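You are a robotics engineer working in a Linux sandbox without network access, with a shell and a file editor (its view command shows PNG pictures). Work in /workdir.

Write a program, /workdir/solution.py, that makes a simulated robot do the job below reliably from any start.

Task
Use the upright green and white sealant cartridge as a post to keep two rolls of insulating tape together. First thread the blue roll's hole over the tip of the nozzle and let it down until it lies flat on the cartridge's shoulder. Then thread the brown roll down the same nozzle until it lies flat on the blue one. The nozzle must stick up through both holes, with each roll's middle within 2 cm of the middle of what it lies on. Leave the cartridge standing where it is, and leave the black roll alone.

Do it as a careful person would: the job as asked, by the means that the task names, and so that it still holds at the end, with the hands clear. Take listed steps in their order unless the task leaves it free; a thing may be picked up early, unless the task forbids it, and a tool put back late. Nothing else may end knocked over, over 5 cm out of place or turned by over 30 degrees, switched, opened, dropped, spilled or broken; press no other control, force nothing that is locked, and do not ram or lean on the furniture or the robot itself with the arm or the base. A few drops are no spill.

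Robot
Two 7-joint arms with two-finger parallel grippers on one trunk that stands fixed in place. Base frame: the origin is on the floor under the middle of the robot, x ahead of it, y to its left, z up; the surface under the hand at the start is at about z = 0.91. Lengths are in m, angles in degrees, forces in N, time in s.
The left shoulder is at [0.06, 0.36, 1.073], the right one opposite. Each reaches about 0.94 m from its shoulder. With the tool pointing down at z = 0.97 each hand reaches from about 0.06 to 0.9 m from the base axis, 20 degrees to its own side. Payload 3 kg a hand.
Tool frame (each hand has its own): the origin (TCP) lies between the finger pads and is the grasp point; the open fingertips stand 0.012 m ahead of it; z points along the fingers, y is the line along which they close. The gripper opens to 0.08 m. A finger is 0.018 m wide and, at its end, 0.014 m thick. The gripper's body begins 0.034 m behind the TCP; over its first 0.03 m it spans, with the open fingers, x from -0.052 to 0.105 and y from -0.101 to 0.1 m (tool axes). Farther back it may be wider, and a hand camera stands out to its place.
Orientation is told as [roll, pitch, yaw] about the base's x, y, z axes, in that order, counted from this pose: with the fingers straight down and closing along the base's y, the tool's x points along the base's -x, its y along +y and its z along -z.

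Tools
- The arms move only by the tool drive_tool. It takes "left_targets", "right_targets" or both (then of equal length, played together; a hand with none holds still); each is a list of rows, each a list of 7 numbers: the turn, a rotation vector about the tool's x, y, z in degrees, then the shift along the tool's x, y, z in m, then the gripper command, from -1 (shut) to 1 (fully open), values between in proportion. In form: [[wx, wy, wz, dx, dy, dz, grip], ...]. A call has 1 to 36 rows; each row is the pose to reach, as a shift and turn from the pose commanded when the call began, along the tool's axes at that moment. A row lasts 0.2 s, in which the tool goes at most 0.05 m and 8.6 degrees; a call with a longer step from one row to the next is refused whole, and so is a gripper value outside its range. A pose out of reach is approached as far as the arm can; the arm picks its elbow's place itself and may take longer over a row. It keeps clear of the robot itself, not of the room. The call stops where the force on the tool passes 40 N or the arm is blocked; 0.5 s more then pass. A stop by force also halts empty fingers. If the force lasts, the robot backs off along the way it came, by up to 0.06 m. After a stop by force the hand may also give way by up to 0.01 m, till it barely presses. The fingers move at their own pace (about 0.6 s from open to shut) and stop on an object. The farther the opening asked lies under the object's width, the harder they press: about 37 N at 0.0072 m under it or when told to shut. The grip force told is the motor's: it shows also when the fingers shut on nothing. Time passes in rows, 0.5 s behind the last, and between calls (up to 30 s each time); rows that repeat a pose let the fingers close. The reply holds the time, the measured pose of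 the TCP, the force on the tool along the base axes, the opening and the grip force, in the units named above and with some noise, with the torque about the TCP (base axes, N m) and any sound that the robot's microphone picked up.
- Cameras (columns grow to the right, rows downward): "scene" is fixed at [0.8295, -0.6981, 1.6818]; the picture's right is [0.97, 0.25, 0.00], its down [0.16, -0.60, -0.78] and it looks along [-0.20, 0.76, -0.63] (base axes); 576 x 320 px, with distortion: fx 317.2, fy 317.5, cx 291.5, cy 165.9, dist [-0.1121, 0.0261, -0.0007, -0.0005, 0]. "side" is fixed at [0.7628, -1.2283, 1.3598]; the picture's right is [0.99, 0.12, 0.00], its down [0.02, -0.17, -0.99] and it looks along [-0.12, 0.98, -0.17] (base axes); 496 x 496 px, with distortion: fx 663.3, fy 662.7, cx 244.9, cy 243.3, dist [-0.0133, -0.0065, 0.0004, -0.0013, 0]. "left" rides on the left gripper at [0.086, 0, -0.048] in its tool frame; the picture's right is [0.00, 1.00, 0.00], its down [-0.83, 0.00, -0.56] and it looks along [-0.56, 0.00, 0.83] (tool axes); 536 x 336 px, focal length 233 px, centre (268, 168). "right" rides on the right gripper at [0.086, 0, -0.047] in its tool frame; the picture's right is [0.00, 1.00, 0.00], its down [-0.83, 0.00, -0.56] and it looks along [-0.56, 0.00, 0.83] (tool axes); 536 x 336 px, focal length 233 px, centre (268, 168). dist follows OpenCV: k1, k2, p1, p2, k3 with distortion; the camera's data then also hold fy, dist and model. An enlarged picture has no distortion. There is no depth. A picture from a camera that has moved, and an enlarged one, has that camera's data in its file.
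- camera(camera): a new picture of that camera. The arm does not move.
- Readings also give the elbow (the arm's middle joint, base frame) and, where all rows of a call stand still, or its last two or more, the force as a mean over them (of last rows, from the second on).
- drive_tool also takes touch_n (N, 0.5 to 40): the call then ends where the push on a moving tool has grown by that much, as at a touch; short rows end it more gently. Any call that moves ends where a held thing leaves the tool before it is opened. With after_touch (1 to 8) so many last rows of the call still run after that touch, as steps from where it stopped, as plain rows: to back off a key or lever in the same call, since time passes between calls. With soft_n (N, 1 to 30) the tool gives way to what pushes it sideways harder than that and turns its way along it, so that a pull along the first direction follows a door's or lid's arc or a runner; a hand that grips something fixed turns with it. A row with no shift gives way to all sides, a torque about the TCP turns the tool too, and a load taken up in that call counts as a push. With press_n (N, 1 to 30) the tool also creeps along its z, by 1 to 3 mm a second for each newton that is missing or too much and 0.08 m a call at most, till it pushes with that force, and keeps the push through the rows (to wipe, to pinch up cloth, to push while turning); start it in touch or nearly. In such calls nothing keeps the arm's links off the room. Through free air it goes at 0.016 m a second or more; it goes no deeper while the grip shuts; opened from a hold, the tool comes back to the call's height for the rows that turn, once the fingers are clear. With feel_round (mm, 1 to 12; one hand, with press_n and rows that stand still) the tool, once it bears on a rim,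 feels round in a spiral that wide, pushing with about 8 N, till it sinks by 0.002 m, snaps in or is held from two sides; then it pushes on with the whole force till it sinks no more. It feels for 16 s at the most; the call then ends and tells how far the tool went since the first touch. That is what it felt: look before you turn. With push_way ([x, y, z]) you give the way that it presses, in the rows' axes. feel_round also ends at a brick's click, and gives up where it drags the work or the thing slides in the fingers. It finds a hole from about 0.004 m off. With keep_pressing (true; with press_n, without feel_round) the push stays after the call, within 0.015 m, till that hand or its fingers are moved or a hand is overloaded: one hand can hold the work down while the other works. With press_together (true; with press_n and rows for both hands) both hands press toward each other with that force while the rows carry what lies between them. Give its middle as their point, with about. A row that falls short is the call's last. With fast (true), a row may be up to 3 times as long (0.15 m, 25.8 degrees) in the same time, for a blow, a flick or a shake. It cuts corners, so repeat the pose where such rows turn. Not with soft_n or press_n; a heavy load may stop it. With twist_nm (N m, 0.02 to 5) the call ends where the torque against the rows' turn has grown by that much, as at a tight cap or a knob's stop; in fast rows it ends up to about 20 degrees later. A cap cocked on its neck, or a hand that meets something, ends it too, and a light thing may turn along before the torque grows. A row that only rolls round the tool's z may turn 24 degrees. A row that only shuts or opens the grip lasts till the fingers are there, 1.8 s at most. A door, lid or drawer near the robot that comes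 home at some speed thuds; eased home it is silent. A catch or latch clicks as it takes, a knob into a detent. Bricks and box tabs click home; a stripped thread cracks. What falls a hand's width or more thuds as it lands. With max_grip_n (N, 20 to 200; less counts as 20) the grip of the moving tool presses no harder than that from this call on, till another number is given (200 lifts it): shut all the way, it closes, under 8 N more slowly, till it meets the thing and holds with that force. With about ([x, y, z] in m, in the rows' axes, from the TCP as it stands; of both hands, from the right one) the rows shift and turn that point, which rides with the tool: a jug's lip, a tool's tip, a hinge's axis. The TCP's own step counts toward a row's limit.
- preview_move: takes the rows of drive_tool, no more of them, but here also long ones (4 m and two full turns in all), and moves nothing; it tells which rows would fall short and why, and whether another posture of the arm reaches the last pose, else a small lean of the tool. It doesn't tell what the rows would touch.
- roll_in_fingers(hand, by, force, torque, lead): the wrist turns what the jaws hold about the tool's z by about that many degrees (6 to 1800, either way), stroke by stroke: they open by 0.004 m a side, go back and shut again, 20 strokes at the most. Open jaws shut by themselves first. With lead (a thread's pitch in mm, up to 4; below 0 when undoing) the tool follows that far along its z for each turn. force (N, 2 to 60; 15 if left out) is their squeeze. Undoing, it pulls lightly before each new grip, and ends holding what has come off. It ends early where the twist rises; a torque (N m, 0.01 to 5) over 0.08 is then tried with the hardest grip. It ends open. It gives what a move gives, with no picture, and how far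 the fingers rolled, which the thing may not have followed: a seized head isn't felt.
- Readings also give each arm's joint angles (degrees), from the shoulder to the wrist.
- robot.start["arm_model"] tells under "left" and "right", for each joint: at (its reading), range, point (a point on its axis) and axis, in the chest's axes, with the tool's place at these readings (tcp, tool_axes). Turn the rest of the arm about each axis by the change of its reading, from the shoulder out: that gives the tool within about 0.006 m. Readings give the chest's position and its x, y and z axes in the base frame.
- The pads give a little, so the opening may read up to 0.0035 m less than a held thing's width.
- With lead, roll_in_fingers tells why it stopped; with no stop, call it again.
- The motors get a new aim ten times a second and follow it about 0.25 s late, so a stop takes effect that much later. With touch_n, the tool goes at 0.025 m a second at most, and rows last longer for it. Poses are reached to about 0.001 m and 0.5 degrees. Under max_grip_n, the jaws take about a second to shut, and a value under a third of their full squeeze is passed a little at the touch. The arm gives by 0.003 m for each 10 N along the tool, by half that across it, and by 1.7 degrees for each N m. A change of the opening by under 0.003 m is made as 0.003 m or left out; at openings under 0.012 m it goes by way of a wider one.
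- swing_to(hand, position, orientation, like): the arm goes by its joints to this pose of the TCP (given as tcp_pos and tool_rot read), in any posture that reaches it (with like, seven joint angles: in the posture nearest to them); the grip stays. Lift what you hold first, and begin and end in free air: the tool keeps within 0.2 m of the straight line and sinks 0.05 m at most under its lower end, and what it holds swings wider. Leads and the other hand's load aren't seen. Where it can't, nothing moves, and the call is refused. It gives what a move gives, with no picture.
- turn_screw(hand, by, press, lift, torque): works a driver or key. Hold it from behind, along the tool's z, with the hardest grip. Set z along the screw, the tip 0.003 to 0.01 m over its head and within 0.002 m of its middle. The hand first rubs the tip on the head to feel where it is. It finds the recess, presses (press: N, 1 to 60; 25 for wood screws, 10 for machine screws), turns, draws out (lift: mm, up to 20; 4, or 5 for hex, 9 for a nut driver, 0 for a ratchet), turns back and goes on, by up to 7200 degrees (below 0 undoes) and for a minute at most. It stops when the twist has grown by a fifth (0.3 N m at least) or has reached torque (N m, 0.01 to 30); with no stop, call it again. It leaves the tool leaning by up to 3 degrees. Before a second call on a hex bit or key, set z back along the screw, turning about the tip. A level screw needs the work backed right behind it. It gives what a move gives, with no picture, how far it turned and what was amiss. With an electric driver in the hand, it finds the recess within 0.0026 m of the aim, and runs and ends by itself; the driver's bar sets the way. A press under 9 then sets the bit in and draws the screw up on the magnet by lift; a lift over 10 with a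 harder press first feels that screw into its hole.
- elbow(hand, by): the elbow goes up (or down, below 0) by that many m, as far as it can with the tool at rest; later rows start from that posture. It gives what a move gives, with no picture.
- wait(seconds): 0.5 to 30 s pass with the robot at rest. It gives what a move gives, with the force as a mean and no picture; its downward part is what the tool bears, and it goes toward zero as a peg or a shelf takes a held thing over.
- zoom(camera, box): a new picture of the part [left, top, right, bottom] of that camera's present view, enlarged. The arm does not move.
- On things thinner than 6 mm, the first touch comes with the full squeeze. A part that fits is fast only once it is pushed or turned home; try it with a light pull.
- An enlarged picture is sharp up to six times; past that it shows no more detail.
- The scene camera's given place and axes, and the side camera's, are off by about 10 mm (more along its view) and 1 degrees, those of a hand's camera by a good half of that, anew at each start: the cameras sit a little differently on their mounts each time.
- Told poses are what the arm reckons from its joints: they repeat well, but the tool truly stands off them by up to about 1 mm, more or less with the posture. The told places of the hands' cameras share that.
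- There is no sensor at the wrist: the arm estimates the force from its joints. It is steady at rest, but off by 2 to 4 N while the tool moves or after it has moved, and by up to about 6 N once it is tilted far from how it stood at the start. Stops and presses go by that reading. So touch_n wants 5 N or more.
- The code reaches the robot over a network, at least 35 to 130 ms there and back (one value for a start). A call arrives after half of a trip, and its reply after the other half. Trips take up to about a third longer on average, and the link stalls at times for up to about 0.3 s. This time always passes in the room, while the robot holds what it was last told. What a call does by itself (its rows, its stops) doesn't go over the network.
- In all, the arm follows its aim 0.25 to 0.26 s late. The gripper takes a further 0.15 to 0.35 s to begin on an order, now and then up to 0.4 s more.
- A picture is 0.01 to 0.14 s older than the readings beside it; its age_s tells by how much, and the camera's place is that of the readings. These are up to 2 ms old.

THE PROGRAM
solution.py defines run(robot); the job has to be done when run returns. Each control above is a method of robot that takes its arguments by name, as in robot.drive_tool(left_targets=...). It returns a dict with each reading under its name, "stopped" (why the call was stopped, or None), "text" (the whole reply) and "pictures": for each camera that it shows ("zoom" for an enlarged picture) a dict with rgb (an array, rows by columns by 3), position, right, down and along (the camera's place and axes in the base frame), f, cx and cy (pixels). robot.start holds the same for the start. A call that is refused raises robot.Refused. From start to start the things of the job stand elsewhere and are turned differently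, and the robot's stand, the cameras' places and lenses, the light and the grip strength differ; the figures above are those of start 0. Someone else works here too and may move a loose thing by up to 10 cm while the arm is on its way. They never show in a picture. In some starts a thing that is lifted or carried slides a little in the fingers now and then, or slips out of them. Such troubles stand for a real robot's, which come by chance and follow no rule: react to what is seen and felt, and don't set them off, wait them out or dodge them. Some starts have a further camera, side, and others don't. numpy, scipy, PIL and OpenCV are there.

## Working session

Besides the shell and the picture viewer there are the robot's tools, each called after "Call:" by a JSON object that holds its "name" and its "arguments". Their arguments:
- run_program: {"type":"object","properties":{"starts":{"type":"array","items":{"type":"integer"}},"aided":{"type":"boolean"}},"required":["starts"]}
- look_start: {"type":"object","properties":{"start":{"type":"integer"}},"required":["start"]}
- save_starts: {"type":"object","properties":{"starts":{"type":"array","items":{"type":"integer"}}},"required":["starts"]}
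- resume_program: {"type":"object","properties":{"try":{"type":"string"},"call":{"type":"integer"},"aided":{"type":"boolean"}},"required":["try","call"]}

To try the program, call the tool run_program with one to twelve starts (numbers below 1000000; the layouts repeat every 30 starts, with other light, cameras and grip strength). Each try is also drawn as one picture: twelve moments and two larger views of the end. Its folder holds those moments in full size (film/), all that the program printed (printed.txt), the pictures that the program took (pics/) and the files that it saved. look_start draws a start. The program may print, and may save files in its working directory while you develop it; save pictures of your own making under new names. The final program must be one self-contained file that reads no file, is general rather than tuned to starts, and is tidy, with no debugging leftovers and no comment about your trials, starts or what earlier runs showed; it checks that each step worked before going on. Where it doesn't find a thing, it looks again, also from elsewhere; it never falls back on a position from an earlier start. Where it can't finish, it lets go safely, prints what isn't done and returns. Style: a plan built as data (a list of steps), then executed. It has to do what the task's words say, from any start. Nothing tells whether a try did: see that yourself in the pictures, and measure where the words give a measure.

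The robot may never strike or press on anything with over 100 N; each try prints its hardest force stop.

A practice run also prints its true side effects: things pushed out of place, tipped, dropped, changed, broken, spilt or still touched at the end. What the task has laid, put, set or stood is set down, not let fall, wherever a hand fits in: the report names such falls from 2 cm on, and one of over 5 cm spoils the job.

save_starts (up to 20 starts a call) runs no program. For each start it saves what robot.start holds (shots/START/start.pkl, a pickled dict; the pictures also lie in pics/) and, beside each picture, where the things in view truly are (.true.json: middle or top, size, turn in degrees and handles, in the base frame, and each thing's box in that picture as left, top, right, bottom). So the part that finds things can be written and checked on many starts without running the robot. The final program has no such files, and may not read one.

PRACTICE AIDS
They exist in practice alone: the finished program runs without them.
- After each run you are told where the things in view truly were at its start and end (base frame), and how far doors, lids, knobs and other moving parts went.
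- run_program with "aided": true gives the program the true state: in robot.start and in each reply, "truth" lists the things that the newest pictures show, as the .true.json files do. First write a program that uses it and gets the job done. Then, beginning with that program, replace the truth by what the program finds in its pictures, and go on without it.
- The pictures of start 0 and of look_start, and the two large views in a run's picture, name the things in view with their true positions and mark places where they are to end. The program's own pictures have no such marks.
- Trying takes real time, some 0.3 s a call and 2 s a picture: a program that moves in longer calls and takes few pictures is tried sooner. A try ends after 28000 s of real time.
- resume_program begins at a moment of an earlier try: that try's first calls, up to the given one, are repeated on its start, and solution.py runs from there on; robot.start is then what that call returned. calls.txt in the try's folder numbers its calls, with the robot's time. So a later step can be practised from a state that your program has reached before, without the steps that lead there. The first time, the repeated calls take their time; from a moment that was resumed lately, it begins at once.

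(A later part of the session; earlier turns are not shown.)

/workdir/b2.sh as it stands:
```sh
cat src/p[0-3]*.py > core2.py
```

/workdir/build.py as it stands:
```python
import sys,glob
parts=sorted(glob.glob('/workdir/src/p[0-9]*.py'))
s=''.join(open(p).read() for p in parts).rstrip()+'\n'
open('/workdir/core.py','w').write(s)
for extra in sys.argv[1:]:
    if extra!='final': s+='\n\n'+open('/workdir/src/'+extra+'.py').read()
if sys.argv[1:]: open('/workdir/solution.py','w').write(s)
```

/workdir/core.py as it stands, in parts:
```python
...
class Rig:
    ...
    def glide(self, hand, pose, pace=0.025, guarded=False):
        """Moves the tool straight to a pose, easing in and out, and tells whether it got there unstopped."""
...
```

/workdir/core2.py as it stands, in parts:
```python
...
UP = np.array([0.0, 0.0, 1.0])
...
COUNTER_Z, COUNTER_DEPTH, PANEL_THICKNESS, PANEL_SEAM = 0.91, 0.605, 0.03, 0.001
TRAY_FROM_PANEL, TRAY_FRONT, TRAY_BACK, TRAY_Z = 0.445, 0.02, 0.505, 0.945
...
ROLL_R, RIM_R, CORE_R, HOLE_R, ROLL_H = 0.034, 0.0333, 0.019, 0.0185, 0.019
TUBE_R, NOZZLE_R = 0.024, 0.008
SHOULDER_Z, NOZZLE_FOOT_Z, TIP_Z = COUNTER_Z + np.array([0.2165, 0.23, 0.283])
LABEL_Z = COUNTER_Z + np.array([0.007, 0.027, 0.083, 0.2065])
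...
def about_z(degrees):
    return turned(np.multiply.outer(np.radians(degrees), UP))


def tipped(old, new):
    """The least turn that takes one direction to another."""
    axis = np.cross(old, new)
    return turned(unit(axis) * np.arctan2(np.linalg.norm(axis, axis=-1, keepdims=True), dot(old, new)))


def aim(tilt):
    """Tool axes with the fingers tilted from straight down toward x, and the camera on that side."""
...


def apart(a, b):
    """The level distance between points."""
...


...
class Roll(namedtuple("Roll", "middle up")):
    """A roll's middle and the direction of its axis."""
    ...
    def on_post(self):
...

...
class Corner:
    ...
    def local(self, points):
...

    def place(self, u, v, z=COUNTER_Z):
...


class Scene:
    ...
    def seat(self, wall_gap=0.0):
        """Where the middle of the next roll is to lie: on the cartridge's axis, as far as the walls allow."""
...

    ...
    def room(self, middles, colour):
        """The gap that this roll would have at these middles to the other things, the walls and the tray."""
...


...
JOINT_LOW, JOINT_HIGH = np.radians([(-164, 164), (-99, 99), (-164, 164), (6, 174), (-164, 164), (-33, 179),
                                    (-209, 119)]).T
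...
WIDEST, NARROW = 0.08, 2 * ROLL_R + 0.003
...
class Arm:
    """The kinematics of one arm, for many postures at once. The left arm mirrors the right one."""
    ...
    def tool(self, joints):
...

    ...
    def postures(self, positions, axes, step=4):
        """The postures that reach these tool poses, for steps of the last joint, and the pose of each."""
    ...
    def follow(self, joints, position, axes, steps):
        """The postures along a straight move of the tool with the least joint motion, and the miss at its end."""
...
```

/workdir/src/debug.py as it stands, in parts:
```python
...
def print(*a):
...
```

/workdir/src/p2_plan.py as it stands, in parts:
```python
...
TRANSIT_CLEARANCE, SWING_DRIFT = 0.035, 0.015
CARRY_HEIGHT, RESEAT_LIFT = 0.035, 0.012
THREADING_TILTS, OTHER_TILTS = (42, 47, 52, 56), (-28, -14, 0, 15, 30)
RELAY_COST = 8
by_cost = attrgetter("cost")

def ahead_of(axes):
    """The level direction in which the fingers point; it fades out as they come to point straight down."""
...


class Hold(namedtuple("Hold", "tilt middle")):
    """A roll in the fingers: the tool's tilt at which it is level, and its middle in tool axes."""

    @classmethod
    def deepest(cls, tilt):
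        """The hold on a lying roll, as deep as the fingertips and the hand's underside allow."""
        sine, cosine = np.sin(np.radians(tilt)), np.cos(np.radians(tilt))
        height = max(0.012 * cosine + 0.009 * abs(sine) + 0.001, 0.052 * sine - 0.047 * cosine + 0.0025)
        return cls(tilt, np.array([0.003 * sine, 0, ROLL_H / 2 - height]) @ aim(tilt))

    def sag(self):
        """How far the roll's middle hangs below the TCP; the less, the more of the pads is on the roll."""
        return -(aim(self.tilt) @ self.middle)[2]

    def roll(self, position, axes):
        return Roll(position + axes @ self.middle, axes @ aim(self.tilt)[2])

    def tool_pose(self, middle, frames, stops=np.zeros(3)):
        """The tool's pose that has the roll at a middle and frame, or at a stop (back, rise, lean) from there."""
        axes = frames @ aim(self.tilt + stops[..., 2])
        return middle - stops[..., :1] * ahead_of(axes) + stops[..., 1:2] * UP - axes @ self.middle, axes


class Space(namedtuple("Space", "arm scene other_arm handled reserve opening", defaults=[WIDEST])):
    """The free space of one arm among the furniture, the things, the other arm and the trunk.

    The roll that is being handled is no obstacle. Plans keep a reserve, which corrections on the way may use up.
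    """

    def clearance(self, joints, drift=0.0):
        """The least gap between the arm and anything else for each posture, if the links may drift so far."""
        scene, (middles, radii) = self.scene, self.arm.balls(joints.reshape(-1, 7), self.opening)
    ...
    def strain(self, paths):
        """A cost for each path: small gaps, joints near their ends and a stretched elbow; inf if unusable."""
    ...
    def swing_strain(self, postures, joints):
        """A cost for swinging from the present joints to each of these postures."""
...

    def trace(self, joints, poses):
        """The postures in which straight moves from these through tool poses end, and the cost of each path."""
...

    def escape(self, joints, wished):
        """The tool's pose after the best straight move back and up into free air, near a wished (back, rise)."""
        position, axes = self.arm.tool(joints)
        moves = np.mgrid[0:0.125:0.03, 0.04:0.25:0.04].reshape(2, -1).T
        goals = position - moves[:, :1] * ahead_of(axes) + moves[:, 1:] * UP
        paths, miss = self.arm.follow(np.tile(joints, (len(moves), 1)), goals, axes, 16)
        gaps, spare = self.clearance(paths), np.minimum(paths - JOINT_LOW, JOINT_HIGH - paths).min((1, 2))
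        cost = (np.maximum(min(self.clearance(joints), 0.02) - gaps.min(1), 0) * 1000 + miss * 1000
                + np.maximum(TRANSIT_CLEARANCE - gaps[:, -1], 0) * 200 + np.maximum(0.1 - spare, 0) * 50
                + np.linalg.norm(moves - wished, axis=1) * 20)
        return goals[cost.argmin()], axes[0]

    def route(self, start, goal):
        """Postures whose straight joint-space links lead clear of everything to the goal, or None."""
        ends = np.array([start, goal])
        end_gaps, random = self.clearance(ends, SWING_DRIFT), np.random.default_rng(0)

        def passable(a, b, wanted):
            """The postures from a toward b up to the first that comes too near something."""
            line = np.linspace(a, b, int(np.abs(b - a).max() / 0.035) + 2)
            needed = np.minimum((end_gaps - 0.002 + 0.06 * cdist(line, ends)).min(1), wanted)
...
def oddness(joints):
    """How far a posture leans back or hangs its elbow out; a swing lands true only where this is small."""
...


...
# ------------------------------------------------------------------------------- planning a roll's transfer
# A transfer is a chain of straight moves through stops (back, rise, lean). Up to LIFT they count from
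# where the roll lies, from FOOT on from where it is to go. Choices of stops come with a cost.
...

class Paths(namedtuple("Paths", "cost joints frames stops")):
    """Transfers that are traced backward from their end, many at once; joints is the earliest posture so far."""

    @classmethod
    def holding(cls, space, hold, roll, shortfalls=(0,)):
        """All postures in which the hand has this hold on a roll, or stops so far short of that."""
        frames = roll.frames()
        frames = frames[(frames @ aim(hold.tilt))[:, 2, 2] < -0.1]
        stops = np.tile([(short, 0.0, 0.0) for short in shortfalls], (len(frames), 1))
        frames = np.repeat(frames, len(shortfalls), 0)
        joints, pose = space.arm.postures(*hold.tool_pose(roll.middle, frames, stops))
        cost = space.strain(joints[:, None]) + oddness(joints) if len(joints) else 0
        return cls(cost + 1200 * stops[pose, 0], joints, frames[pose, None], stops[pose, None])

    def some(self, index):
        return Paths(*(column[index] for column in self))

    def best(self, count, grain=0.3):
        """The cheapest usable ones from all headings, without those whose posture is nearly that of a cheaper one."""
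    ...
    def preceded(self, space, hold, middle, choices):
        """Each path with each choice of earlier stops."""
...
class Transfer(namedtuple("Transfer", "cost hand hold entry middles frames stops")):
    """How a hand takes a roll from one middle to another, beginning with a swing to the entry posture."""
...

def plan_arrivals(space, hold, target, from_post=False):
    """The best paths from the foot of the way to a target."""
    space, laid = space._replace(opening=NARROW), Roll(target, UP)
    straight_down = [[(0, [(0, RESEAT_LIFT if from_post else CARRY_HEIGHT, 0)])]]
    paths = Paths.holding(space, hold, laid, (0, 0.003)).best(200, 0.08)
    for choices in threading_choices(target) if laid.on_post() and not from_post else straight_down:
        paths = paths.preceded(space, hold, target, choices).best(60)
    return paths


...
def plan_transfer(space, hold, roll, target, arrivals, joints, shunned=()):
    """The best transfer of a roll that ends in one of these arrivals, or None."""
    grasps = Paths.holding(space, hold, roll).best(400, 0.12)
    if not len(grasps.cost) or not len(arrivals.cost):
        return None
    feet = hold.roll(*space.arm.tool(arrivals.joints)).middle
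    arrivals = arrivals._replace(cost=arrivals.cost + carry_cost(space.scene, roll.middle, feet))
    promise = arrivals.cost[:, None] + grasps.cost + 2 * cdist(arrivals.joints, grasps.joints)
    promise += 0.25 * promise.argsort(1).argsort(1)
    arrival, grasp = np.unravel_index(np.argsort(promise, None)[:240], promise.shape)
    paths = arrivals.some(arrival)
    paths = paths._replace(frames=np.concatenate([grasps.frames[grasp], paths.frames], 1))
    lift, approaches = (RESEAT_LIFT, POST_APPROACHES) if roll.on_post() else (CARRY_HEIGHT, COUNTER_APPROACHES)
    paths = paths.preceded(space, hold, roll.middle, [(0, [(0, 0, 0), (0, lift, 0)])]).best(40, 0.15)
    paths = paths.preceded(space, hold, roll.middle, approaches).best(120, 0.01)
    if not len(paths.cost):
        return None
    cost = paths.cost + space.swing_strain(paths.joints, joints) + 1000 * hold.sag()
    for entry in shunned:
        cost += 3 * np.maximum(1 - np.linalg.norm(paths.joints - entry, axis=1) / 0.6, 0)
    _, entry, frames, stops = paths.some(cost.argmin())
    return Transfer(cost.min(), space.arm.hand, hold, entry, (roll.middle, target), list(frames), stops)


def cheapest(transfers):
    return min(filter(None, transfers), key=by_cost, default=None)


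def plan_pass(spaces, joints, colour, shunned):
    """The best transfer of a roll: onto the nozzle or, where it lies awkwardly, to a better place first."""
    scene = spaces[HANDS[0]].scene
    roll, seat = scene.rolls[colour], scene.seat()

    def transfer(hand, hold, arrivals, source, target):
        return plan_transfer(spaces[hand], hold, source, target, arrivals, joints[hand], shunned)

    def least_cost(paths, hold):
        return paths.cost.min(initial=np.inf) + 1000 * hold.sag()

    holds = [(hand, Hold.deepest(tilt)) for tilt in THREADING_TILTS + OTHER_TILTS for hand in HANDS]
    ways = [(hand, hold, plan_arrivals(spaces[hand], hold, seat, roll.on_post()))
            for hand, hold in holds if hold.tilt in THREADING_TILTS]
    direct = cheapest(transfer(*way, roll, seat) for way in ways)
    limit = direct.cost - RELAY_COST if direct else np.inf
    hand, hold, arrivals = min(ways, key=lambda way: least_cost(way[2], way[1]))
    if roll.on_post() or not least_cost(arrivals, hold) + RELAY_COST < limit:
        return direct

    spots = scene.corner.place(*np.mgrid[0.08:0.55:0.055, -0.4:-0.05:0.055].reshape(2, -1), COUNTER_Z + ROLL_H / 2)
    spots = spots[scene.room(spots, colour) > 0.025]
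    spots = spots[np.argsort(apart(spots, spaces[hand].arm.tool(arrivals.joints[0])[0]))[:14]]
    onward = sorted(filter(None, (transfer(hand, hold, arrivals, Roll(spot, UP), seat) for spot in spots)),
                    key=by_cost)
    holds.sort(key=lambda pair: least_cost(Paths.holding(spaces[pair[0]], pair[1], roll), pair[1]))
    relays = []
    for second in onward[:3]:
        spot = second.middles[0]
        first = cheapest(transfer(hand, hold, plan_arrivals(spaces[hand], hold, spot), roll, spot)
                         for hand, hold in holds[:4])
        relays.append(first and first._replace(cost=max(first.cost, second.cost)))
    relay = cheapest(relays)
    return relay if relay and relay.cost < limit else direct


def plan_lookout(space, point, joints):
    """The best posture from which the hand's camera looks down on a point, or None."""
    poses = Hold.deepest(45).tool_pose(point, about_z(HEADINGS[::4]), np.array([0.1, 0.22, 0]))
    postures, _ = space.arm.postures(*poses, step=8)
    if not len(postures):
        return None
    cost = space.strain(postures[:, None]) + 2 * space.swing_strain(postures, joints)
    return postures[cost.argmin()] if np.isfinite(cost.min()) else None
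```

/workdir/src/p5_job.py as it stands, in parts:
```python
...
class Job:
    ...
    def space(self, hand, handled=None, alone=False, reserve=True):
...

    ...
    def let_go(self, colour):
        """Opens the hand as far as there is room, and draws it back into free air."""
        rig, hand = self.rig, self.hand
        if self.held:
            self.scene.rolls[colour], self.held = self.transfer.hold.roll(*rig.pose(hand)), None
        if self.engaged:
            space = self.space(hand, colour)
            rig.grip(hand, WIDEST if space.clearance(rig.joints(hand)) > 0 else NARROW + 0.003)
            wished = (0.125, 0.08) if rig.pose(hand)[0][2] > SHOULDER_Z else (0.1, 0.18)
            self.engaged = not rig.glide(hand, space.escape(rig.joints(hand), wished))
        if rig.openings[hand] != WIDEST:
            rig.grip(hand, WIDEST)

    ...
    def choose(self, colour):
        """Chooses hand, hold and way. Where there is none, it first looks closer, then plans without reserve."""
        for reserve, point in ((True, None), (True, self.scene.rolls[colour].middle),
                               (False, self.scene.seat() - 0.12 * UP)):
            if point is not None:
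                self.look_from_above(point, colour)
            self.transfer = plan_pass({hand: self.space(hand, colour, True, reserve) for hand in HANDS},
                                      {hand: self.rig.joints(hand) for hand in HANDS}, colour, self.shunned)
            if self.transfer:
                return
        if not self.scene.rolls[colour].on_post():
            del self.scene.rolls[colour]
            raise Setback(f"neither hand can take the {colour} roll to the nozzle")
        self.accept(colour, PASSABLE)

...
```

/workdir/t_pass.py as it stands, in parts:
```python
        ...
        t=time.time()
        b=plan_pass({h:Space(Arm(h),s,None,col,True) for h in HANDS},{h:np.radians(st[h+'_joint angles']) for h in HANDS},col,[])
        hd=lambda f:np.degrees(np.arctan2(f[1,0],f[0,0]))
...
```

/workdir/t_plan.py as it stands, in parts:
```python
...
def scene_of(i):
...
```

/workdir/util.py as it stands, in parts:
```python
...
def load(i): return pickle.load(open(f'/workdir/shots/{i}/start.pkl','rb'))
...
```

```bash
cd /workdir && python3 - <<'EOF'
p='src/p2_plan.py'; s=open(p).read()
s=s.replace("(-28, -14, 0, 15, 30)","(-33, -28, -14, 0, 15, 30)")
s=s.replace('''class Hold(namedtuple("Hold", "tilt middle")):''','''# A place of the hand near a roll's: so far back, up and to the left, and leaning and turned by so many degrees.
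Stop = namedtuple("Stop", "back rise lean side turn", defaults=[0.0] * 5)


def offset(axes, back, rise, side):
    ahead = ahead_of(axes)
    return rise[..., None] * UP - back[..., None] * ahead + side[..., None] * np.cross(UP, ahead)


class Hold(namedtuple("Hold", "tilt middle")):''')
old=s[s.index('    def tool_pose('):s.index('class Space(')]
new='''    def tool_pose(self, middle, frames, stops):
        """The tool's pose at a stop from the one that has the roll at this middle and frame."""
        back, rise, lean, side, turn = np.transpose(stops)
        axes = about_z(turn) @ frames @ aim(self.tilt + lean)
        return middle + offset(axes, back, rise, side) - axes @ self.middle, axes


'''
s=s.replace(old,new)
old=s[s.index('    def escape('):s.index('    def route(')]
new='''    def escape(self, joints, wished):
        """The tool's pose after the best straight move into free air, near a wished (back, rise)."""
        position, axes = self.arm.tool(joints)
        moves = np.mgrid[-0.04:0.13:0.04, 0.015:0.2:0.04, -0.08:0.09:0.04].reshape(3, -1).T
        goals = position + offset(axes, *moves.T)
        paths, miss = self.arm.follow(np.tile(joints, (len(moves), 1)), goals, axes, 12)
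        gaps, spare = self.clearance(paths), np.minimum(paths - JOINT_LOW, JOINT_HIGH - paths).min((1, 2))
        cost = (np.maximum(min(self.clearance(joints), 0.02) - gaps.min(1), 0) * 1000 + miss * 1000
                + np.maximum(TRANSIT_CLEARANCE - gaps[:, -1], 0) * 200 + np.maximum(0.1 - spare, 0) * 50
                + np.linalg.norm(moves - [*wished, 0], axis=1) * 20)
        return goals[cost.argmin()], axes[0]

'''
s=s.replace(old,new)
old=s[s.index('# A transfer is a chain'):s.index('class Paths(')]
new='''# A transfer is a chain of straight moves through stops. Up to LIFT they count from where the roll lies,
# from FOOT on from where it is to go. Each choice of stops comes with a cost.

ENTRY, HOVER, NEAR, GRASP, LIFT, FOOT, TOP, OVER_TIP, LAID = *range(8), -1
COUNTER_APPROACHES = [(0, [Stop(0.1, 0.24), Stop(0.04, 0.08), Stop(0.012, 0.028)]),
                      (1, [Stop(0.02, 0.24), Stop(0.01, 0.08), Stop(0, 0.028)]),
                      (2, [Stop(0.04, 0.12), Stop(0.02, 0.07), Stop(0, 0.028)])]
POST_APPROACHES = [(0, [Stop(0.125, 0.09), Stop(0.06, 0.05), Stop(0.015, 0.025)]),
                   (2, [Stop(0.06, 0.1, 10), Stop(0.03, 0.06, 5), Stop(0.015, 0.025)])]
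CROOKED_APPROACHES = [(4, [Stop(*np.multiply(share, (back, rise, 0, side, turn))) for share in (1, 0.45)]
                       + [Stop(0, 0.028)])
                      for back in (-0.04, 0.01, 0.06) for rise in (0.13, 0.22) for side in (-0.08, -0.03, 0.03, 0.08)
                      for turn in (-15, 0, 15)]


def threading_choices(seat):
    """The ways over the nozzle's tip, and the places beside the cartridge from which the roll rises there.

    At the limit of reach the roll passes the tip leaning back, lower and a little short of the axis.
    """
    tip, low = TIP_Z + ROLL_H / 2 - seat[2], COUNTER_Z + ROLL_H / 2 + CARRY_HEIGHT - seat[2]
    tops = [(0, 0.016, 0), (0.003, 0.011, 9), (0.006, 0.006, 17), (0.008, 0.003, 22)]
    return ([(lean / 6, [Stop(0.075, tip + over, lean), Stop(short, tip + over, lean)]) for short, over, lean in tops],
            [(30 * (extra + back - 0.09), [Stop(back, low + extra)])
             for back in (0.09, 0.15) for extra in (0, 0.06, 0.14, 0.24)])


'''
s=s.replace(old,new)
old=s[s.index('    def holding('):s.index('    def some(')]
new='''    def holding(cls, space, hold, roll, shortfalls=(0,)):
        """The postures in which the hand has this hold on a roll, or stops so far short; finer ones if few."""
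        frames = roll.frames()
        frames = frames[(frames @ aim(hold.tilt))[:, 2, 2] < -0.1]
        stops = np.tile([Stop(short) for short in shortfalls], (len(frames), 1))
        frames = np.repeat(frames, len(shortfalls), 0)
        for step in (4, 1):
            joints, pose = space.arm.postures(*hold.tool_pose(roll.middle, frames, stops), step)
            cost = space.strain(joints[:, None]) + oddness(joints) if len(joints) else np.zeros(0)
            if not 0 < np.isfinite(cost).sum() < 60:
                break
        return cls(cost + 1200 * stops[pose, 0], joints, frames[pose, None], stops[pose, None])

'''
s=s.replace(old,new)
s=s.replace("straight_down = [[(0, [(0, RESEAT_LIFT if from_post else CARRY_HEIGHT, 0)])]]","straight_down = [[(0, [Stop(0, RESEAT_LIFT if from_post else CARRY_HEIGHT)])]]")
s=s.replace('''    paths = paths.preceded(space, hold, roll.middle, [(0, [(0, 0, 0), (0, lift, 0)])]).best(40, 0.15)
    paths = paths.preceded(space, hold, roll.middle, approaches).best(120, 0.01)
    if not len(paths.cost):
''','''    grasps = paths.preceded(space, hold, roll.middle, [(0, [Stop(), Stop(0, lift)])]).best(40, 0.15)
    paths = grasps.preceded(space, hold, roll.middle, approaches).best(120, 0.01)
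    if not len(paths.cost):
        paths = grasps.best(15, 0.15).preceded(space, hold, roll.middle, CROOKED_APPROACHES).best(120, 0.01)
    if not len(paths.cost):
''')
s=s.replace("np.array([0.1, 0.22, 0]))","Stop(0.1, 0.22))")
old=s[s.index('    spots = scene.corner.place(*np.mgrid[0.08'):s.index('def plan_lookout(')]
new='''    grasp_costs = [least_cost(Paths.holding(spaces[hand], hold, roll), hold) for hand, hold in holds]
    holds = [holds[index] for index in np.argsort(grasp_costs)[:3] if grasp_costs[index] < limit]
    spots = scene.corner.place(*np.mgrid[0.07:0.55:0.075, -0.38:-0.05:0.075].reshape(2, -1), COUNTER_Z + ROLL_H / 2)
    onward = [transfer(*way, Roll(spot, UP), seat) for spot in spots[scene.room(spots, colour) > 0.015] if holds]
    best = direct
    for second in sorted(filter(None, onward), key=by_cost):
        if second.cost > limit - 2:
            break
        spot = second.middles[0]
        first = cheapest(transfer(hand, hold, plan_arrivals(spaces[hand], hold, spot), roll, spot)
                         for hand, hold in holds)
        if first and first.cost < limit:
            best, limit = first, max(first.cost, second.cost)
    return best


'''
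s=s.replace(old,new)
s=s.replace('''    hand, hold, arrivals = min(ways, key=lambda way: least_cost(way[2], way[1]))
    if roll.on_post() or not least_cost(arrivals, hold) + RELAY_COST < limit:
''','''    way = min(ways, key=lambda way: least_cost(way[2], way[1]))
    if roll.on_post() or not least_cost(way[2], way[1]) + 3 < limit:
''')
open(p,'w').write(s)
p='src/p5_job.py'; s=open(p).read()
s=s.replace('''            wished = (0.125, 0.08) if rig.pose(hand)[0][2] > SHOULDER_Z else (0.1, 0.18)
''','''            position, axes = rig.pose(hand)
            rig.glide(hand, (position + 0.022 * UP - 0.01 * ahead_of(axes), axes), pace=0.01)
            wished = (0.12, 0.055) if position[2] > SHOULDER_Z else (0.08, 0.175)
''')
open(p,'w').write(s)
EOF
sh b2.sh; export OMP_NUM_THREADS=1; python3 t_pass.py 19 27 1 & python3 t_pass.py 6 24 16; wait
```

```text
6 blue l-33 cost 62.2 135>75 RELAY [77. -2. 92.] lean 0 19s
19 blue None 30s
19 brown l52 cost 11.4 42>32 post lean 0 8s
6 blue r52 cost 23.3 108>115 post lean 0 25s
27 blue l-14 cost 11.9 -110>-110 RELAY [72. 13. 92.] lean 0 10s
6 brown r52 cost 16.2 -53>0 post lean 0 7s
27 blue l52 cost 21.3 28>20 post lean 0 9s
24 blue l52 cost 19.6 78>28 post lean 0 7s
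27 brown l52 cost 15.0 -15>32 post lean 0 5s
24 brown l47 cost 16.8 -112>-98 post lean 0 11s
1 blue l52 cost 14.1 75>28 post lean 0 11s
16 blue l56 cost 28.7 2>-25 post lean 17 6s
16 brown r52 cost 15.0 2>10 post lean 0 4s
1 brown r0 cost 8.9 -118>-102 RELAY [54. -9. 92.] lean 0 17s
1 brown l52 cost 11.5 32>38 post lean 0 8s
```

```bash
cd /workdir && python3 - <<'EOF'
p='src/p2_plan.py'; s=open(p).read()
old=s[s.index('def plan_arrivals('):s.index('def plan_lookout(')]
new='''def cheapest(transfers):
    return min(filter(None, transfers), key=by_cost, default=None)


def carry_cost(scene, start, feet):
    """A cost for carrying a roll straight from a start to each foot: past the cartridge, and over the counter."""
    line = np.linspace(np.broadcast_to(start, feet.shape), feet, 24, axis=1)
    gap, (u, v, _) = apart(line, scene.cartridge).min(1), scene.corner.local(feet).T
    brushes = gap < min(ROLL_R + TUBE_R + 0.015, apart(start, scene.cartridge) - 0.001)
    overhang = np.maximum(0.07 - u, 0) + np.maximum(0.05 - TRAY_FROM_PANEL - v, 0)
    return np.where(brushes & (start[2] < LABEL_Z[2]), np.inf, 3 * apart(start, feet) + 60 * overhang)


class Planner(namedtuple("Planner", "space joints shunned hold")):
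    """Plans transfers with one hold for an arm that stands at these joints, away from entries that failed."""

    def least_cost(self, paths):
        return paths.cost.min(initial=np.inf) + 1000 * self.hold.sag()

    def arrivals(self, from_post):
        """The best paths from the foot of the way to the seat on the cartridge."""
        space, seat = self.space._replace(opening=NARROW), self.space.scene.seat()
        paths = Paths.holding(space, self.hold, Roll(seat, UP), (0, 0.003)).best(200, 0.08)
        for choices in [[(0, [Stop(0, RESEAT_LIFT)])]] if from_post else threading_choices(seat):
            paths = paths.preceded(space, self.hold, seat, choices).best(60)
        return paths

    def entries(self, roll, grasps):
        """The best paths from free air that lead to these grasps."""
        space, hold = self.space, self.hold
        paths = grasps.preceded(space, hold, roll.middle, POST_APPROACHES if roll.on_post() else COUNTER_APPROACHES)
        if not np.isfinite(paths.cost).any():
            paths = grasps.best(15, 0.1).preceded(space, hold, roll.middle, CROOKED_APPROACHES)
        paths = paths.best(120, 0.01)
        if not len(paths.cost):
            return paths
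        cost = paths.cost + space.swing_strain(paths.joints, self.joints) + 1000 * hold.sag()
        for entry in self.shunned:
            cost += 3 * np.maximum(1 - np.linalg.norm(paths.joints - entry, axis=1) / 0.6, 0)
        return paths._replace(cost=cost)

    def threading(self, roll, arrivals):
        """The best transfer of a roll that ends in one of these arrivals, or None."""
        space, hold = self.space, self.hold
        grasps = Paths.holding(space, hold, roll).best(400, 0.12) if len(arrivals.cost) else arrivals
        if not len(grasps.cost):
            return None
        feet = hold.roll(*space.arm.tool(arrivals.joints)).middle
        arrivals = arrivals._replace(cost=arrivals.cost + carry_cost(space.scene, roll.middle, feet))
        promise = arrivals.cost[:, None] + grasps.cost + 2 * cdist(arrivals.joints, grasps.joints)
        promise += 0.25 * promise.argsort(1).argsort(1)
        arrival, grasp = np.unravel_index(np.argsort(promise, None)[:240], promise.shape)
        paths = arrivals.some(arrival)
        paths = paths._replace(frames=np.concatenate([grasps.frames[grasp], paths.frames], 1))
        lift = Stop(0, RESEAT_LIFT if roll.on_post() else CARRY_HEIGHT)
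        paths = self.entries(roll, paths.preceded(space, hold, roll.middle, [(0, [Stop(), lift])]).best(40, 0.15))
        return cheapest(Transfer(cost, space.arm.hand, hold, entry, (roll.middle, space.scene.seat()), frames, stops)
                        for cost, entry, frames, stops in zip(*paths))

    def shifting(self, roll, entries, spot):
        """The best transfer of a roll from one of these entries to a spot on the counter, or None."""
        turns = np.arange(-60, 61, 15)
        entry, turn = np.divmod(np.arange(len(entries.cost) * len(turns)), len(turns))
        cost, joints, frames, stops = entries.some(entry)
        frames = np.stack([frames[:, 0], about_z(turns[turn]) @ tipped(frames[:, 0, :, 2], UP) @ frames[:, 0]])
        onward = np.tile([Stop(0, CARRY_HEIGHT), Stop(0, CARRY_HEIGHT), Stop()], (len(entry), 1, 1))
        stops = np.concatenate([stops, onward], 1).transpose(1, 0, 2)
        trials = Transfer(cost, self.space.arm.hand, self.hold, joints, (roll.middle, spot), frames, stops)
        _, strain = self.space.trace(joints, map(trials.pose, range(HOVER, len(stops))))
        cost = cost + strain / 2 + carry_cost(self.space.scene, roll.middle, spot[None])
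        k = cost.argmin()
        best = trials._replace(cost=cost[k], entry=joints[k], frames=frames[:, k], stops=stops[:, k])
        return best if np.isfinite(best.cost) else None


def plan_pass(planners, scene, colour):
    """The best transfer of a roll: onto the nozzle or, where it lies awkwardly, to a better place first."""
    roll = scene.rolls[colour]
    ways = [(planner, planner.arrivals(roll.on_post())) for planner in planners if planner.hold.tilt in THREADING_TILTS]
    best = cheapest(planner.threading(roll, arrivals) for planner, arrivals in ways)
    limit = best.cost - RELAY_COST if best else np.inf
    last, arrivals = min(ways, key=lambda way: Planner.least_cost(*way))
    if roll.on_post() or not last.least_cost(arrivals) + 3 < limit:
        return best

    grasps = sorted(((planner, Paths.holding(planner.space, planner.hold, roll)) for planner in planners),
                    key=lambda pair: Planner.least_cost(*pair))
    firsts = [(planner, planner.entries(roll, paths.best(40, 0.1)).best(20, 0.1)) for planner, paths in grasps[:4]]
    spots = scene.corner.place(*np.mgrid[0.07:0.55:0.075, -0.38:-0.05:0.075].reshape(2, -1), COUNTER_Z + ROLL_H / 2)
    shifts = [cheapest(planner.shifting(roll, entries, spot) for planner, entries in firsts if len(entries.cost))
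              for spot in spots[scene.room(spots, colour) > 0.015]]
    for shift in sorted(filter(None, shifts), key=by_cost):
        onward = last.threading(Roll(shift.middles[1], UP), arrivals) if shift.cost < limit else None
        if onward and onward.cost < limit:
            best, limit = shift, max(shift.cost, onward.cost)
    return best


'''
s=s.replace(old,new)
s=s.replace('''    frames = [frame @ about_z''','''    frames = [frame @ about_z''')
open(p,'w').write(s)
p='src/p5_job.py'; s=open(p).read()
old=s[s.index('            self.transfer = plan_pass('):s.index('            if self.transfer:\n                return')]
new='''            planners = [Planner(self.space(hand, colour, True, reserve), self.rig.joints(hand), self.shunned, hold)
                        for hand in HANDS for hold in map(Hold.deepest, THREADING_TILTS + OTHER_TILTS)]
            self.transfer = plan_pass(planners, self.scene, colour)
'''
s=s.replace(old,new); open(p,'w').write(s)
p='t_pass.py'; s=open(p).read()
s=s.replace("plan_pass({h:Space(Arm(h),s,None,col,True) for h in HANDS},{h:np.radians(st[h+'_joint angles']) for h in HANDS},col,[])","plan_pass([Planner(Space(Arm(h),s,None,col,True),np.radians(st[h+'_joint angles']),[],Hold.deepest(t)) for h in HANDS for t in THREADING_TILTS+OTHER_TILTS],s,col)")
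open(p,'w').write(s)
EOF
sh b2.sh; export OMP_NUM_THREADS=1; python3 t_pass.py 19 27 1 & python3 t_pass.py 6 24 16; wait
```

```text
6 blue l-33 cost 49.6 135>75 RELAY [77. -2. 92.] lean 0 13s
19 blue None 17s
19 brown l52 cost 11.4 42>32 post lean 0 7s
6 blue r52 cost 23.3 108>115 post lean 0 26s
6 brown r52 cost 16.2 -53>0 post lean 0 7s
24 blue l52 cost 19.6 78>28 post lean 0 7s
27 blue l-14 cost 10.5 -110>-110 RELAY [72. 13. 92.] lean 0 38s
24 brown l47 cost 16.8 -112>-98 post lean 0 11s
27 blue l52 cost 21.3 28>20 post lean 0 46s
16 blue l52 cost 11.0 2>48 RELAY [83. 13. 92.] lean 0 48s
27 brown l52 cost 15.0 -15>32 post lean 0 4s
16 blue r52 cost 18.7 35>10 post lean 0 4s
16 brown r52 cost 15.0 2>10 post lean 0 3s
1 blue l52 cost 14.1 75>28 post lean 0 9s
1 brown r0 cost 8.3 -53>-98 RELAY [54. -9. 92.] lean 0 32s
1 brown l52 cost 11.5 32>38 post lean 0 7s
```

```bash
cd /workdir && cat > t_r7.py <<'EOF'
from t_r3 import *
hd=lambda f:np.degrees(np.arctan2(f[...,1,0],f[...,0,0]))
i=19; s=scene_of(i); st=load(i); roll=s.rolls['blue']
for res in (True,False):
 for h in HANDS:
  for t in THREADING_TILTS+OTHER_TILTS+(-22,):
    P=Planner(Space(Arm(h),s,None,'blue',res),np.radians(st[h+'_joint angles']),[],Hold.deepest(t))
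    g=Paths.holding(P.space,P.hold,roll)
    if not np.isfinite(g.cost).any(): continue
    e=P.entries(roll,g.best(40,.1)).best(20,.1); print(res,h,t,np.isfinite(g.cost).sum(),len(g.best(40,.1).cost),'%.1f'%g.cost.min(),'entries',e.cost[:5])
    if len(e.cost):
        print('   ',np.degrees(e.joints[0]),e.stops[0,0]*[100,100,1,100,1])
        spots=s.corner.place(*np.mgrid[0.07:0.55:0.075, -0.38:-0.05:0.075].reshape(2, -1), COUNTER_Z + ROLL_H / 2)
        print('   ',[(sp[:2]*100,round(b.cost)) for sp in spots[s.room(spots,'blue')>.015] if (b:=P.shifting(roll,e,sp))])
EOF
python3 t_r7.py
```

```text
True right -33 20 20 12.3 entries [40.3 62.9 71.7]
    [ 29.5  58.8  -9.9  36.5  41.5  81.2 -85.4] [ 4. 12.  0.  0.  0.]
    []
True right -28 27 27 11.0 entries [39.8 40.6 41.4 41.6 42.2]
    [ 26.   51.    1.8  48.8  25.2  68.8 -69.9] [  6.  13.   0.  -3. -15.]
    [(array([67.3,  0.4]), 64), (array([74.8,  7.9]), 54)]
True right -22 24 22 11.4 entries [39.7 39.9 40.  40.4 40.9]
    [ 16.4  45.1  27.2  49.   -1.5  75.7 -53.2] [  6.  22.   0.   3. -15.]
    []
False right -33 46 40 12.3 entries [40.3 41.4 41.5 42.4 43.3]
    [ 29.5  58.8  -9.9  36.5  41.5  81.2 -85.4] [ 4. 12.  0.  0.  0.]
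    [(array([74.8,  7.9]), 59)]
False right -28 57 40 11.0 entries [49.2 52.3 58.9]
    [ 20.7  58.2  17.6  38.3  12.2  76.6 -75.4] [ 4. 12.  0.  0.  0.]
    [(array([67.3,  7.9]), 72)]
False right -22 83 40 11.4 entries [47.5 60.9]
    [ 21.5  62.8  25.2  30.   -1.9  80.9 -67.9] [ 4. 12.  0.  0.  0.]
    []
```

```bash
cd /workdir && cat > t_r8.py <<'EOF'
from t_r3 import *
i=19; s=scene_of(i); st=load(i)
PL=[Planner(Space(Arm(h),s,None,'blue',True),np.radians(st[h+'_joint angles']),[],Hold.deepest(t)) for h in HANDS for t in THREADING_TILTS+OTHER_TILTS]
W=[(p,p.arrivals(False)) for p in PL if p.hold.tilt>40]
for xy in ((.673,.004),(.748,.079),(.748,.04),(.748,0),(.71,.06)):
    r=Roll(np.array([*xy,.9195]),UP)
    print(xy,' '.join('%s%d:%s'%(p.space.arm.hand[0],p.hold.tilt,'%.0f'%b.cost if (b:=p.threading(r,a)) else '-') for p,a in W),'|',' '.join('%s%d:%.0f'%(p.space.arm.hand[0],p.hold.tilt,c) for p in PL if (c:=p.least_cost(Paths.holding(p.space,p.hold,r)))<99))
EOF
python3 t_r8.py
```

```text
(0.673, 0.004) r42:- r47:29 r52:- r56:- l42:- l47:- l52:- l56:- | r42:9 r47:9 r52:10 r56:14 r-33:16 r-28:10 r30:12
(0.748, 0.079) r42:- r47:- r52:- r56:21 l42:- l47:- l52:- l56:- | r47:12 r52:8 r56:11 r-28:14 r-14:16 r30:16
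(0.748, 0.04) r42:- r47:26 r52:14 r56:16 l42:- l47:- l52:- l56:- | r42:7 r47:7 r52:7 r56:10 r-33:15 r-14:12 r15:12 l42:13
(0.748, 0) r42:17 r47:14 r52:13 r56:16 l42:- l47:- l52:- l56:- | r42:7 r47:7 r52:7 r56:10 r-33:13 r-28:12 r-14:11 r15:11 r30:8
(0.71, 0.06) r42:- r47:- r52:28 r56:23 l42:- l47:- l52:- l56:- | r42:11 r47:8 r52:7 r56:11 r-33:14 r-28:13 r-14:16 r15:16 r30:14
```

```bash
cd /workdir && python3 - <<'EOF'
p='src/p2_plan.py'; s=open(p).read()
old=s[s.index('def plan_pass('):s.index('def plan_lookout(')]
new='''def plan_pass(planners, scene, colour):
    """The best transfer of a roll: onto the nozzle or, where it lies awkwardly, to a better place first."""
    roll = scene.rolls[colour]
    ways = [(planner, planner.arrivals(roll.on_post())) for planner in planners if planner.hold.tilt in THREADING_TILTS]

    def threading(source):
        return cheapest(planner.threading(source, arrivals) for planner, arrivals in ways)

    best = threading(roll)
    limit = best.cost - RELAY_COST if best else np.inf
    good_enough = max(EASY_COST, min(Planner.least_cost(*way) for way in ways) + RELAY_COST)
    if roll.on_post() or limit <= good_enough:
        return best
    grasps = sorted(((planner, Paths.holding(planner.space, planner.hold, roll)) for planner in planners),
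                    key=lambda pair: Planner.least_cost(*pair))
    firsts = [(planner, planner.entries(roll, paths.best(40, 0.1)).best(20, 0.1)) for planner, paths in grasps[:4]]
    spots = scene.corner.place(*np.mgrid[0.07:0.55:0.06, -0.38:-0.05:0.06].reshape(2, -1), COUNTER_Z + ROLL_H / 2)
    shifts = [cheapest(planner.shifting(roll, entries, spot) for planner, entries in firsts if len(entries.cost))
              for spot in spots[(scene.room(spots, colour) > 0.015) & (apart(spots, roll.middle) > 0.04)]]
    for shift in sorted(filter(None, shifts), key=by_cost)[:16]:
        if shift.cost < limit > good_enough:
            onward = threading(Roll(shift.middles[1], UP))
            if onward and onward.cost < limit:
                best, limit = shift, max(shift.cost, onward.cost)
    return best


'''
s=s.replace(old,new).replace("RELAY_COST = 8\n","EASY_COST, RELAY_COST = 19, 7\n")
open(p,'w').write(s)
EOF
sh b2.sh; export OMP_NUM_THREADS=1; python3 t_pass.py 19 27 1 & python3 t_pass.py 6 24 16; wait; python3 build.py debug
```

```text
6 blue l-33 cost 48.6 135>105 RELAY [83.  1. 92.] lean 0 16s
19 blue None 21s
19 brown l52 cost 11.4 42>32 post lean 0 8s
6 blue r56 cost 30.2 80>115 post lean 0 39s
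6 brown r52 cost 16.2 -53>0 post lean 0 6s
24 blue l52 cost 19.6 78>28 post lean 0 8s
24 brown l47 cost 16.8 -112>-98 post lean 0 9s
27 blue None 54s
27 brown l52 cost 15.0 -15>32 post lean 0 5s
1 blue l52 cost 14.1 75>28 post lean 0 10s
16 blue l52 cost 11.0 2>48 RELAY [83. 13. 92.] lean 0 69s
1 brown r0 cost 7.5 128>113 RELAY [ 53. -17.  92.] lean 0 50s
16 blue r52 cost 18.7 35>10 post lean 0 4s
16 brown r52 cost 15.0 2>10 post lean 0 3s
1 brown r52 cost 12.2 -55>-15 post lean 0 8s
```

Call:
{"name": "run_program", "arguments": {"starts": [0,3], "aided": true}}

```text
start 0: the program ran to its end; ended at 769 s after 395 calls; force stops 0; side effects: none; picture: runs/016_start0/film.png
truly, at the start (base frame, m): roll of insulating tape middle [0.491, 0.107, 0.919], turned -79.0 degrees; caulk cartridge middle [0.891, -0.021, 1.051], turned 11.0 degrees; roll of insulating tape middle [0.731, -0.216, 0.919], turned 52.0 degrees
truly, at the end (base frame, m): roll of insulating tape middle [0.484, 0.106, 0.919], turned -77.0 degrees; caulk cartridge middle [0.89, -0.021, 1.051], turned 10.0 degrees; roll of insulating tape middle [0.731, -0.216, 0.919], turned 52.0 degrees; roll of insulating tape middle [0.833, -0.13, 0.919], turned -90.0 degrees
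Setback: the right hand met something on its way
Setback: the right hand met something on its way
Setback: the right hand met something on its way
Setback: the right hand met something on its way
Setback: the right hand met something on its way
Setback: the right hand met something on its way
Setback: the right hand met something on its way
Setback: the right hand met something on its way
Setback: the right hand met something on its way
Setback: the right hand met something on its way
Setback: the right hand met something on its way
Setback: the right hand met something on its way
Setback: the right hand met something on its way
Setback: the right hand met something on its way
Setback: the blue roll does not lie flat and centred on its seat
Setback: the way on is not clear
Not done: thread the blue roll onto the nozzle; thread the brown roll onto the blue one

start 3: the program ran to its end; ended at 714 s after 379 calls; force stops 0; side effects: none; picture: runs/016_start3/film.png
truly, at the start (base frame, m): roll of insulating tape middle [0.662, 0.017, 0.919], turned 119.0 degrees; caulk cartridge middle [0.774, 0.015, 1.051], turned -173.0 degrees; roll of insulating tape middle [0.462, -0.179, 0.919], turned -46.0 degrees
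truly, at the end (base frame, m): roll of insulating tape middle [0.65, -0.045, 0.919], turned 119.0 degrees; caulk cartridge middle [0.778, 0.015, 1.051], turned -174.0 degrees; roll of insulating tape middle [0.462, -0.179, 0.919], turned -46.0 degrees; roll of insulating tape middle [0.72, -0.18, 0.919], turned -90.0 degrees
Setback: the right hand met something on its way
Setback: the right hand met something on its way
Setback: the right hand met something on its way
Setback: the right hand met something on its way
Setback: the right hand met something on its way
Setback: the right hand met something on its way
Setback: the right hand met something on its way
Setback: the right hand met something on its way
Setback: the right hand met something on its way
Setback: the right hand met something on its way
Setback: the right hand met something on its way
Setback: the right hand met something on its way
Setback: the right hand met something on its way
Setback: the right hand met something on its way
Setback: the blue roll is not where it was
Setback: the right hand met something on its way
Not done: thread the blue roll onto the nozzle; thread the brown roll onto the blue one
```

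```bash
cd /workdir && head -90 runs/016_start0/debug.txt | cut -c1-220; grep STOP runs/016_start3/debug.txt | head -5
```

```text
 pic0 scene survey t=0.0
     mount 0.99 [ 1.5 -3.1 -7.   8.2]
 pic1 right survey t=0.0
     mount 1.00 [-3.9  0.2  3.5 -0.1]
 pic2 left survey t=0.0
     corner 0.43 [442.8 163.2  -0.4] gaps [156.7 168.2]
     corner 0.84 [444.5 162.8  -0.3] gaps [158.5 168.2]
     cart 0.55 [-5.2  2.5]
     corner 0.48 [444.1 155.9  -0.4] gaps [162.  171.1]
     lying black 0.68 @[ 829.1 -126.8  919.5] 0 brown 0.76 [-1.8  3.1  0.5] 0/0
     cart 0.60 [-3.2 -5.5]
     corner 0.99 [444.2 162.6  -0.3] gaps [160.3 186.6]
     lying black 0.94 @[ 830.3 -133.9  919.5] 0 blue 0.99 [ 0.5 -2.6  0.5] 0/0 brown 0.97 [-1.7 -3.1  0.5] 0/0
     cart 0.82 [-8.8 20.6]
PLAN r52 cost 21.3 55>30 post n=9 foot [  9.  -18.1] lean 9 entry [ -37.    23.9   76.1  126.  -119.2    1.9  -89.3]
   cpu choose 5.4
     mount 0.85 [ 1.6 -1.8 -6.6  8.6]
 pic3 right approach t=19.9
     roll blue [0.4 0.6 0.5] 0/0
     corner 0.97 [444.2 165.3  -0.3] gaps [160.4 189.5]
     lying blue 0.99 [0.4 0.6 0.5] 0/0
     mount 0.86 [ 0.1 -2.6 -6.6  7.3]
 pic4 right approach t=22.5
     roll blue [ 1.7 -1.2  0.5] 0/0
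     corner 1.00 [444.2 163.5  -0.3] gaps [160.3 187.6]
     lying blue 0.97 [ 1.7 -1.1  0.5] 0/0
     mount 0.91 [ 0.6 -2.6 -6.8  6. ]
 pic5 right approach t=24.6
     roll blue [ 0.9 -0.3  0.5] 0/0
     corner 1.00 [444.2 164.1  -0.3] gaps [160.5 188.6]
     lying blue 0.98 [ 0.9 -0.3  0.5] 0/0
 pic6 scene approach t=24.6
     cart 0.81 [-2.3 -6. ]
  grip 0.056 t=29.2 w 67.2 F 37.0 z 925.2 [0.3 0.8 3.3] [0.2 0.8 3.4] gap 19.6
 pic7 right carry t=30.4
     HOLD 0.92 [ 2.8 -0.5 -5.7] 52.2 err [ 1.5 -0.6  0.1] 0/1
 pic8 right thread t=34.1
     HOLD 0.93 [ 2.6 -0.7 -6. ] 52.0 err [ 0.7 -0.4 -0.8] 0/0
     cart 0.74 [ 0.5 -1.6]
     corner 0.90 [443.6 165.5  -0.2] gaps [156.3 186.2]
 pic9 right thread t=38.3
     HOLD 0.91 [ 3.  -0.5 -5.8] 52.0 err [ 1.2 -0.6 -0.5] 9/8
     nozzle 1.00 [ 0.6 -0.5]
   STOP thread 40.7 drive_tool stopped in row 6 (right hand): the force on the tool changed by as much as was asked; the commanded pose now lies on the row's lin [1.5 1.1 7. ]
>> thread Setback: the right hand met something on its way
  grip 0.080 t=57.6 w 80.0 F 0.1 z 925.2 [ 0.5 -0.3  3.4] [ 0.3 -0.1  1.8] gap 21.6
PLAN r52 cost 20.5 53>30 post n=9 foot [  9.  -18.2] lean 9 entry [ -25.9   15.2   65.7  122.  -132.1   -2.4  -67. ]
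   cpu choose 6.3
     mount 0.86 [ 0.9 -1.9 -6.7  6.2]
 pic10 right approach t=71.0
     roll blue [0.8 0.3 0.5] 0/0
     corner 1.00 [443.6 164.9  -0.2] gaps [156.2 184.4]
     lying blue 0.99 [0.8 0.3 0.5] 0/0
     mount 0.86 [ 0.4 -2.1 -6.8  7. ]
 pic11 right approach t=73.5
     roll blue [ 0.8 -0.3  0.5] 0/0
     corner 1.00 [443.6 164.3  -0.3] gaps [156.2 183.8]
     lying blue 0.98 [ 0.8 -0.2  0.5] 0/0
     mount 0.91 [ 0.2 -2.1 -7.   5.6]
 pic12 right approach t=75.8
     roll blue [ 0.5 -0.6  0.5] 0/0
     corner 0.98 [443.6 164.   -0.3] gaps [156.2 183.4]
 pic13 scene approach t=75.8
     cart 0.80 [-2.2 -5.7]
  grip 0.056 t=80.1 w 67.2 F 37.1 z 925.6 [ 0.  -0.3  2.3] [ 0.  -0.5  2.4] gap 17.5
 pic14 right carry t=81.3
     HOLD 0.96 [ 1.5 -0.2 -5.9] 51.7 err [ 0.4 -0.3  0.1] 0/0
   dls dev carry [   0.4   46.6   17.8   86.2  -70.9   -3.2 -128. ] [ -6.5   2.3   9.2  -1.5 -10.5   4.5   4.8]
 pic15 right thread t=85.2
     HOLD 0.92 [ 2.1 -0.1 -6.1] 51.6 err [ 0.7 -0.9 -0.2] 0/0
     cart 0.70 [ 0.2 -0.8]
     corner 0.92 [443.9 165.7  -0.2] gaps [157.2 186.2]
 pic16 right thread t=89.4
     HOLD 0.90 [ 2.5 -0.2 -5.5] 51.5 err [-0.2 -0.9 -0. ] 9/9
     nozzle 1.00 [ 0.4 -0.1]
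   STOP thread 91.8 drive_tool stopped in row 6 (right hand): the force on the tool changed by as much as was asked; the commanded pose now lies on the row's lin [ 1.1 -1.6  2.9]
>> thread Setback: the right hand met something on its way
   dls dev thread [  -8.7   30.4   52.2  116.1 -143.9    7.7  -62.4] [-2.7  1.7  2.7  0.8  2.7  1.3 -4.5]
  grip 0.080 t=108.6 w 80.0 F 0.0 z 925.8 [1.6 1.  3.3] [1.9 0.6 0.3] gap 19.6
   dls dev thread [ -94.3    7.2  136.4  119.2 -162.7  -15.9  -26.7] [-3.7 -0.3  2.7  0.4  4.2 -0.1 -4.4]
PLAN r52 cost 23.1 50>30 post n=9 foot [  9.  -18.1] lean 9 entry [ -22.9   12.4   63.2  122.2 -133.7   -1.7  -61.1]
   cpu choose 5.6
 pic17 right approach t=122.0
     roll blue [ 0.1 -1.2  0.5] 0/0
     corner 0.99 [443.9 163.7  -0.3] gaps [156.7 182.7]
     lying blue 0.99 [ 0.1 -1.2  0.5] 0/0
 pic18 right approach t=124.4
     roll blue [-0.2 -0.7  0.5] 0/0
     corner 0.97 [443.9 164.4  -0.2] gaps [156.8 183.8]
     lying blue 0.98 [-0.2 -0.7  0.5] 0/0
   STOP thread 31.8 drive_tool stopped in row 14 (right hand): the force on the tool changed by as much as was asked; the commanded pose now lies on the row's li [-0.3 -0.9  1.6]
   STOP thread 79.1 drive_tool stopped in row 14 (right hand): the force on the tool changed by as much as was asked; the commanded pose now lies on the row's li [-0.1 -2.1 -1.5]
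   STOP thread 126.2 drive_tool stopped in row 14 (right hand): the force on the tool changed by as much as was asked; the commanded pose now lies on the row's li [-0.7 -1.1 -0.3]
   STOP thread 172.8 drive_tool stopped in row 14 (right hand): the force on the tool changed by as much as was asked; the commanded pose now lies on the row's li [ 0.8 -3.7  1.1]
   STOP thread 218.5 drive_tool stopped in row 14 (right hand): the force on the tool changed by as much as was asked; the commanded pose now lies on the row's li [ 1.1 -4.  -1.6]
```

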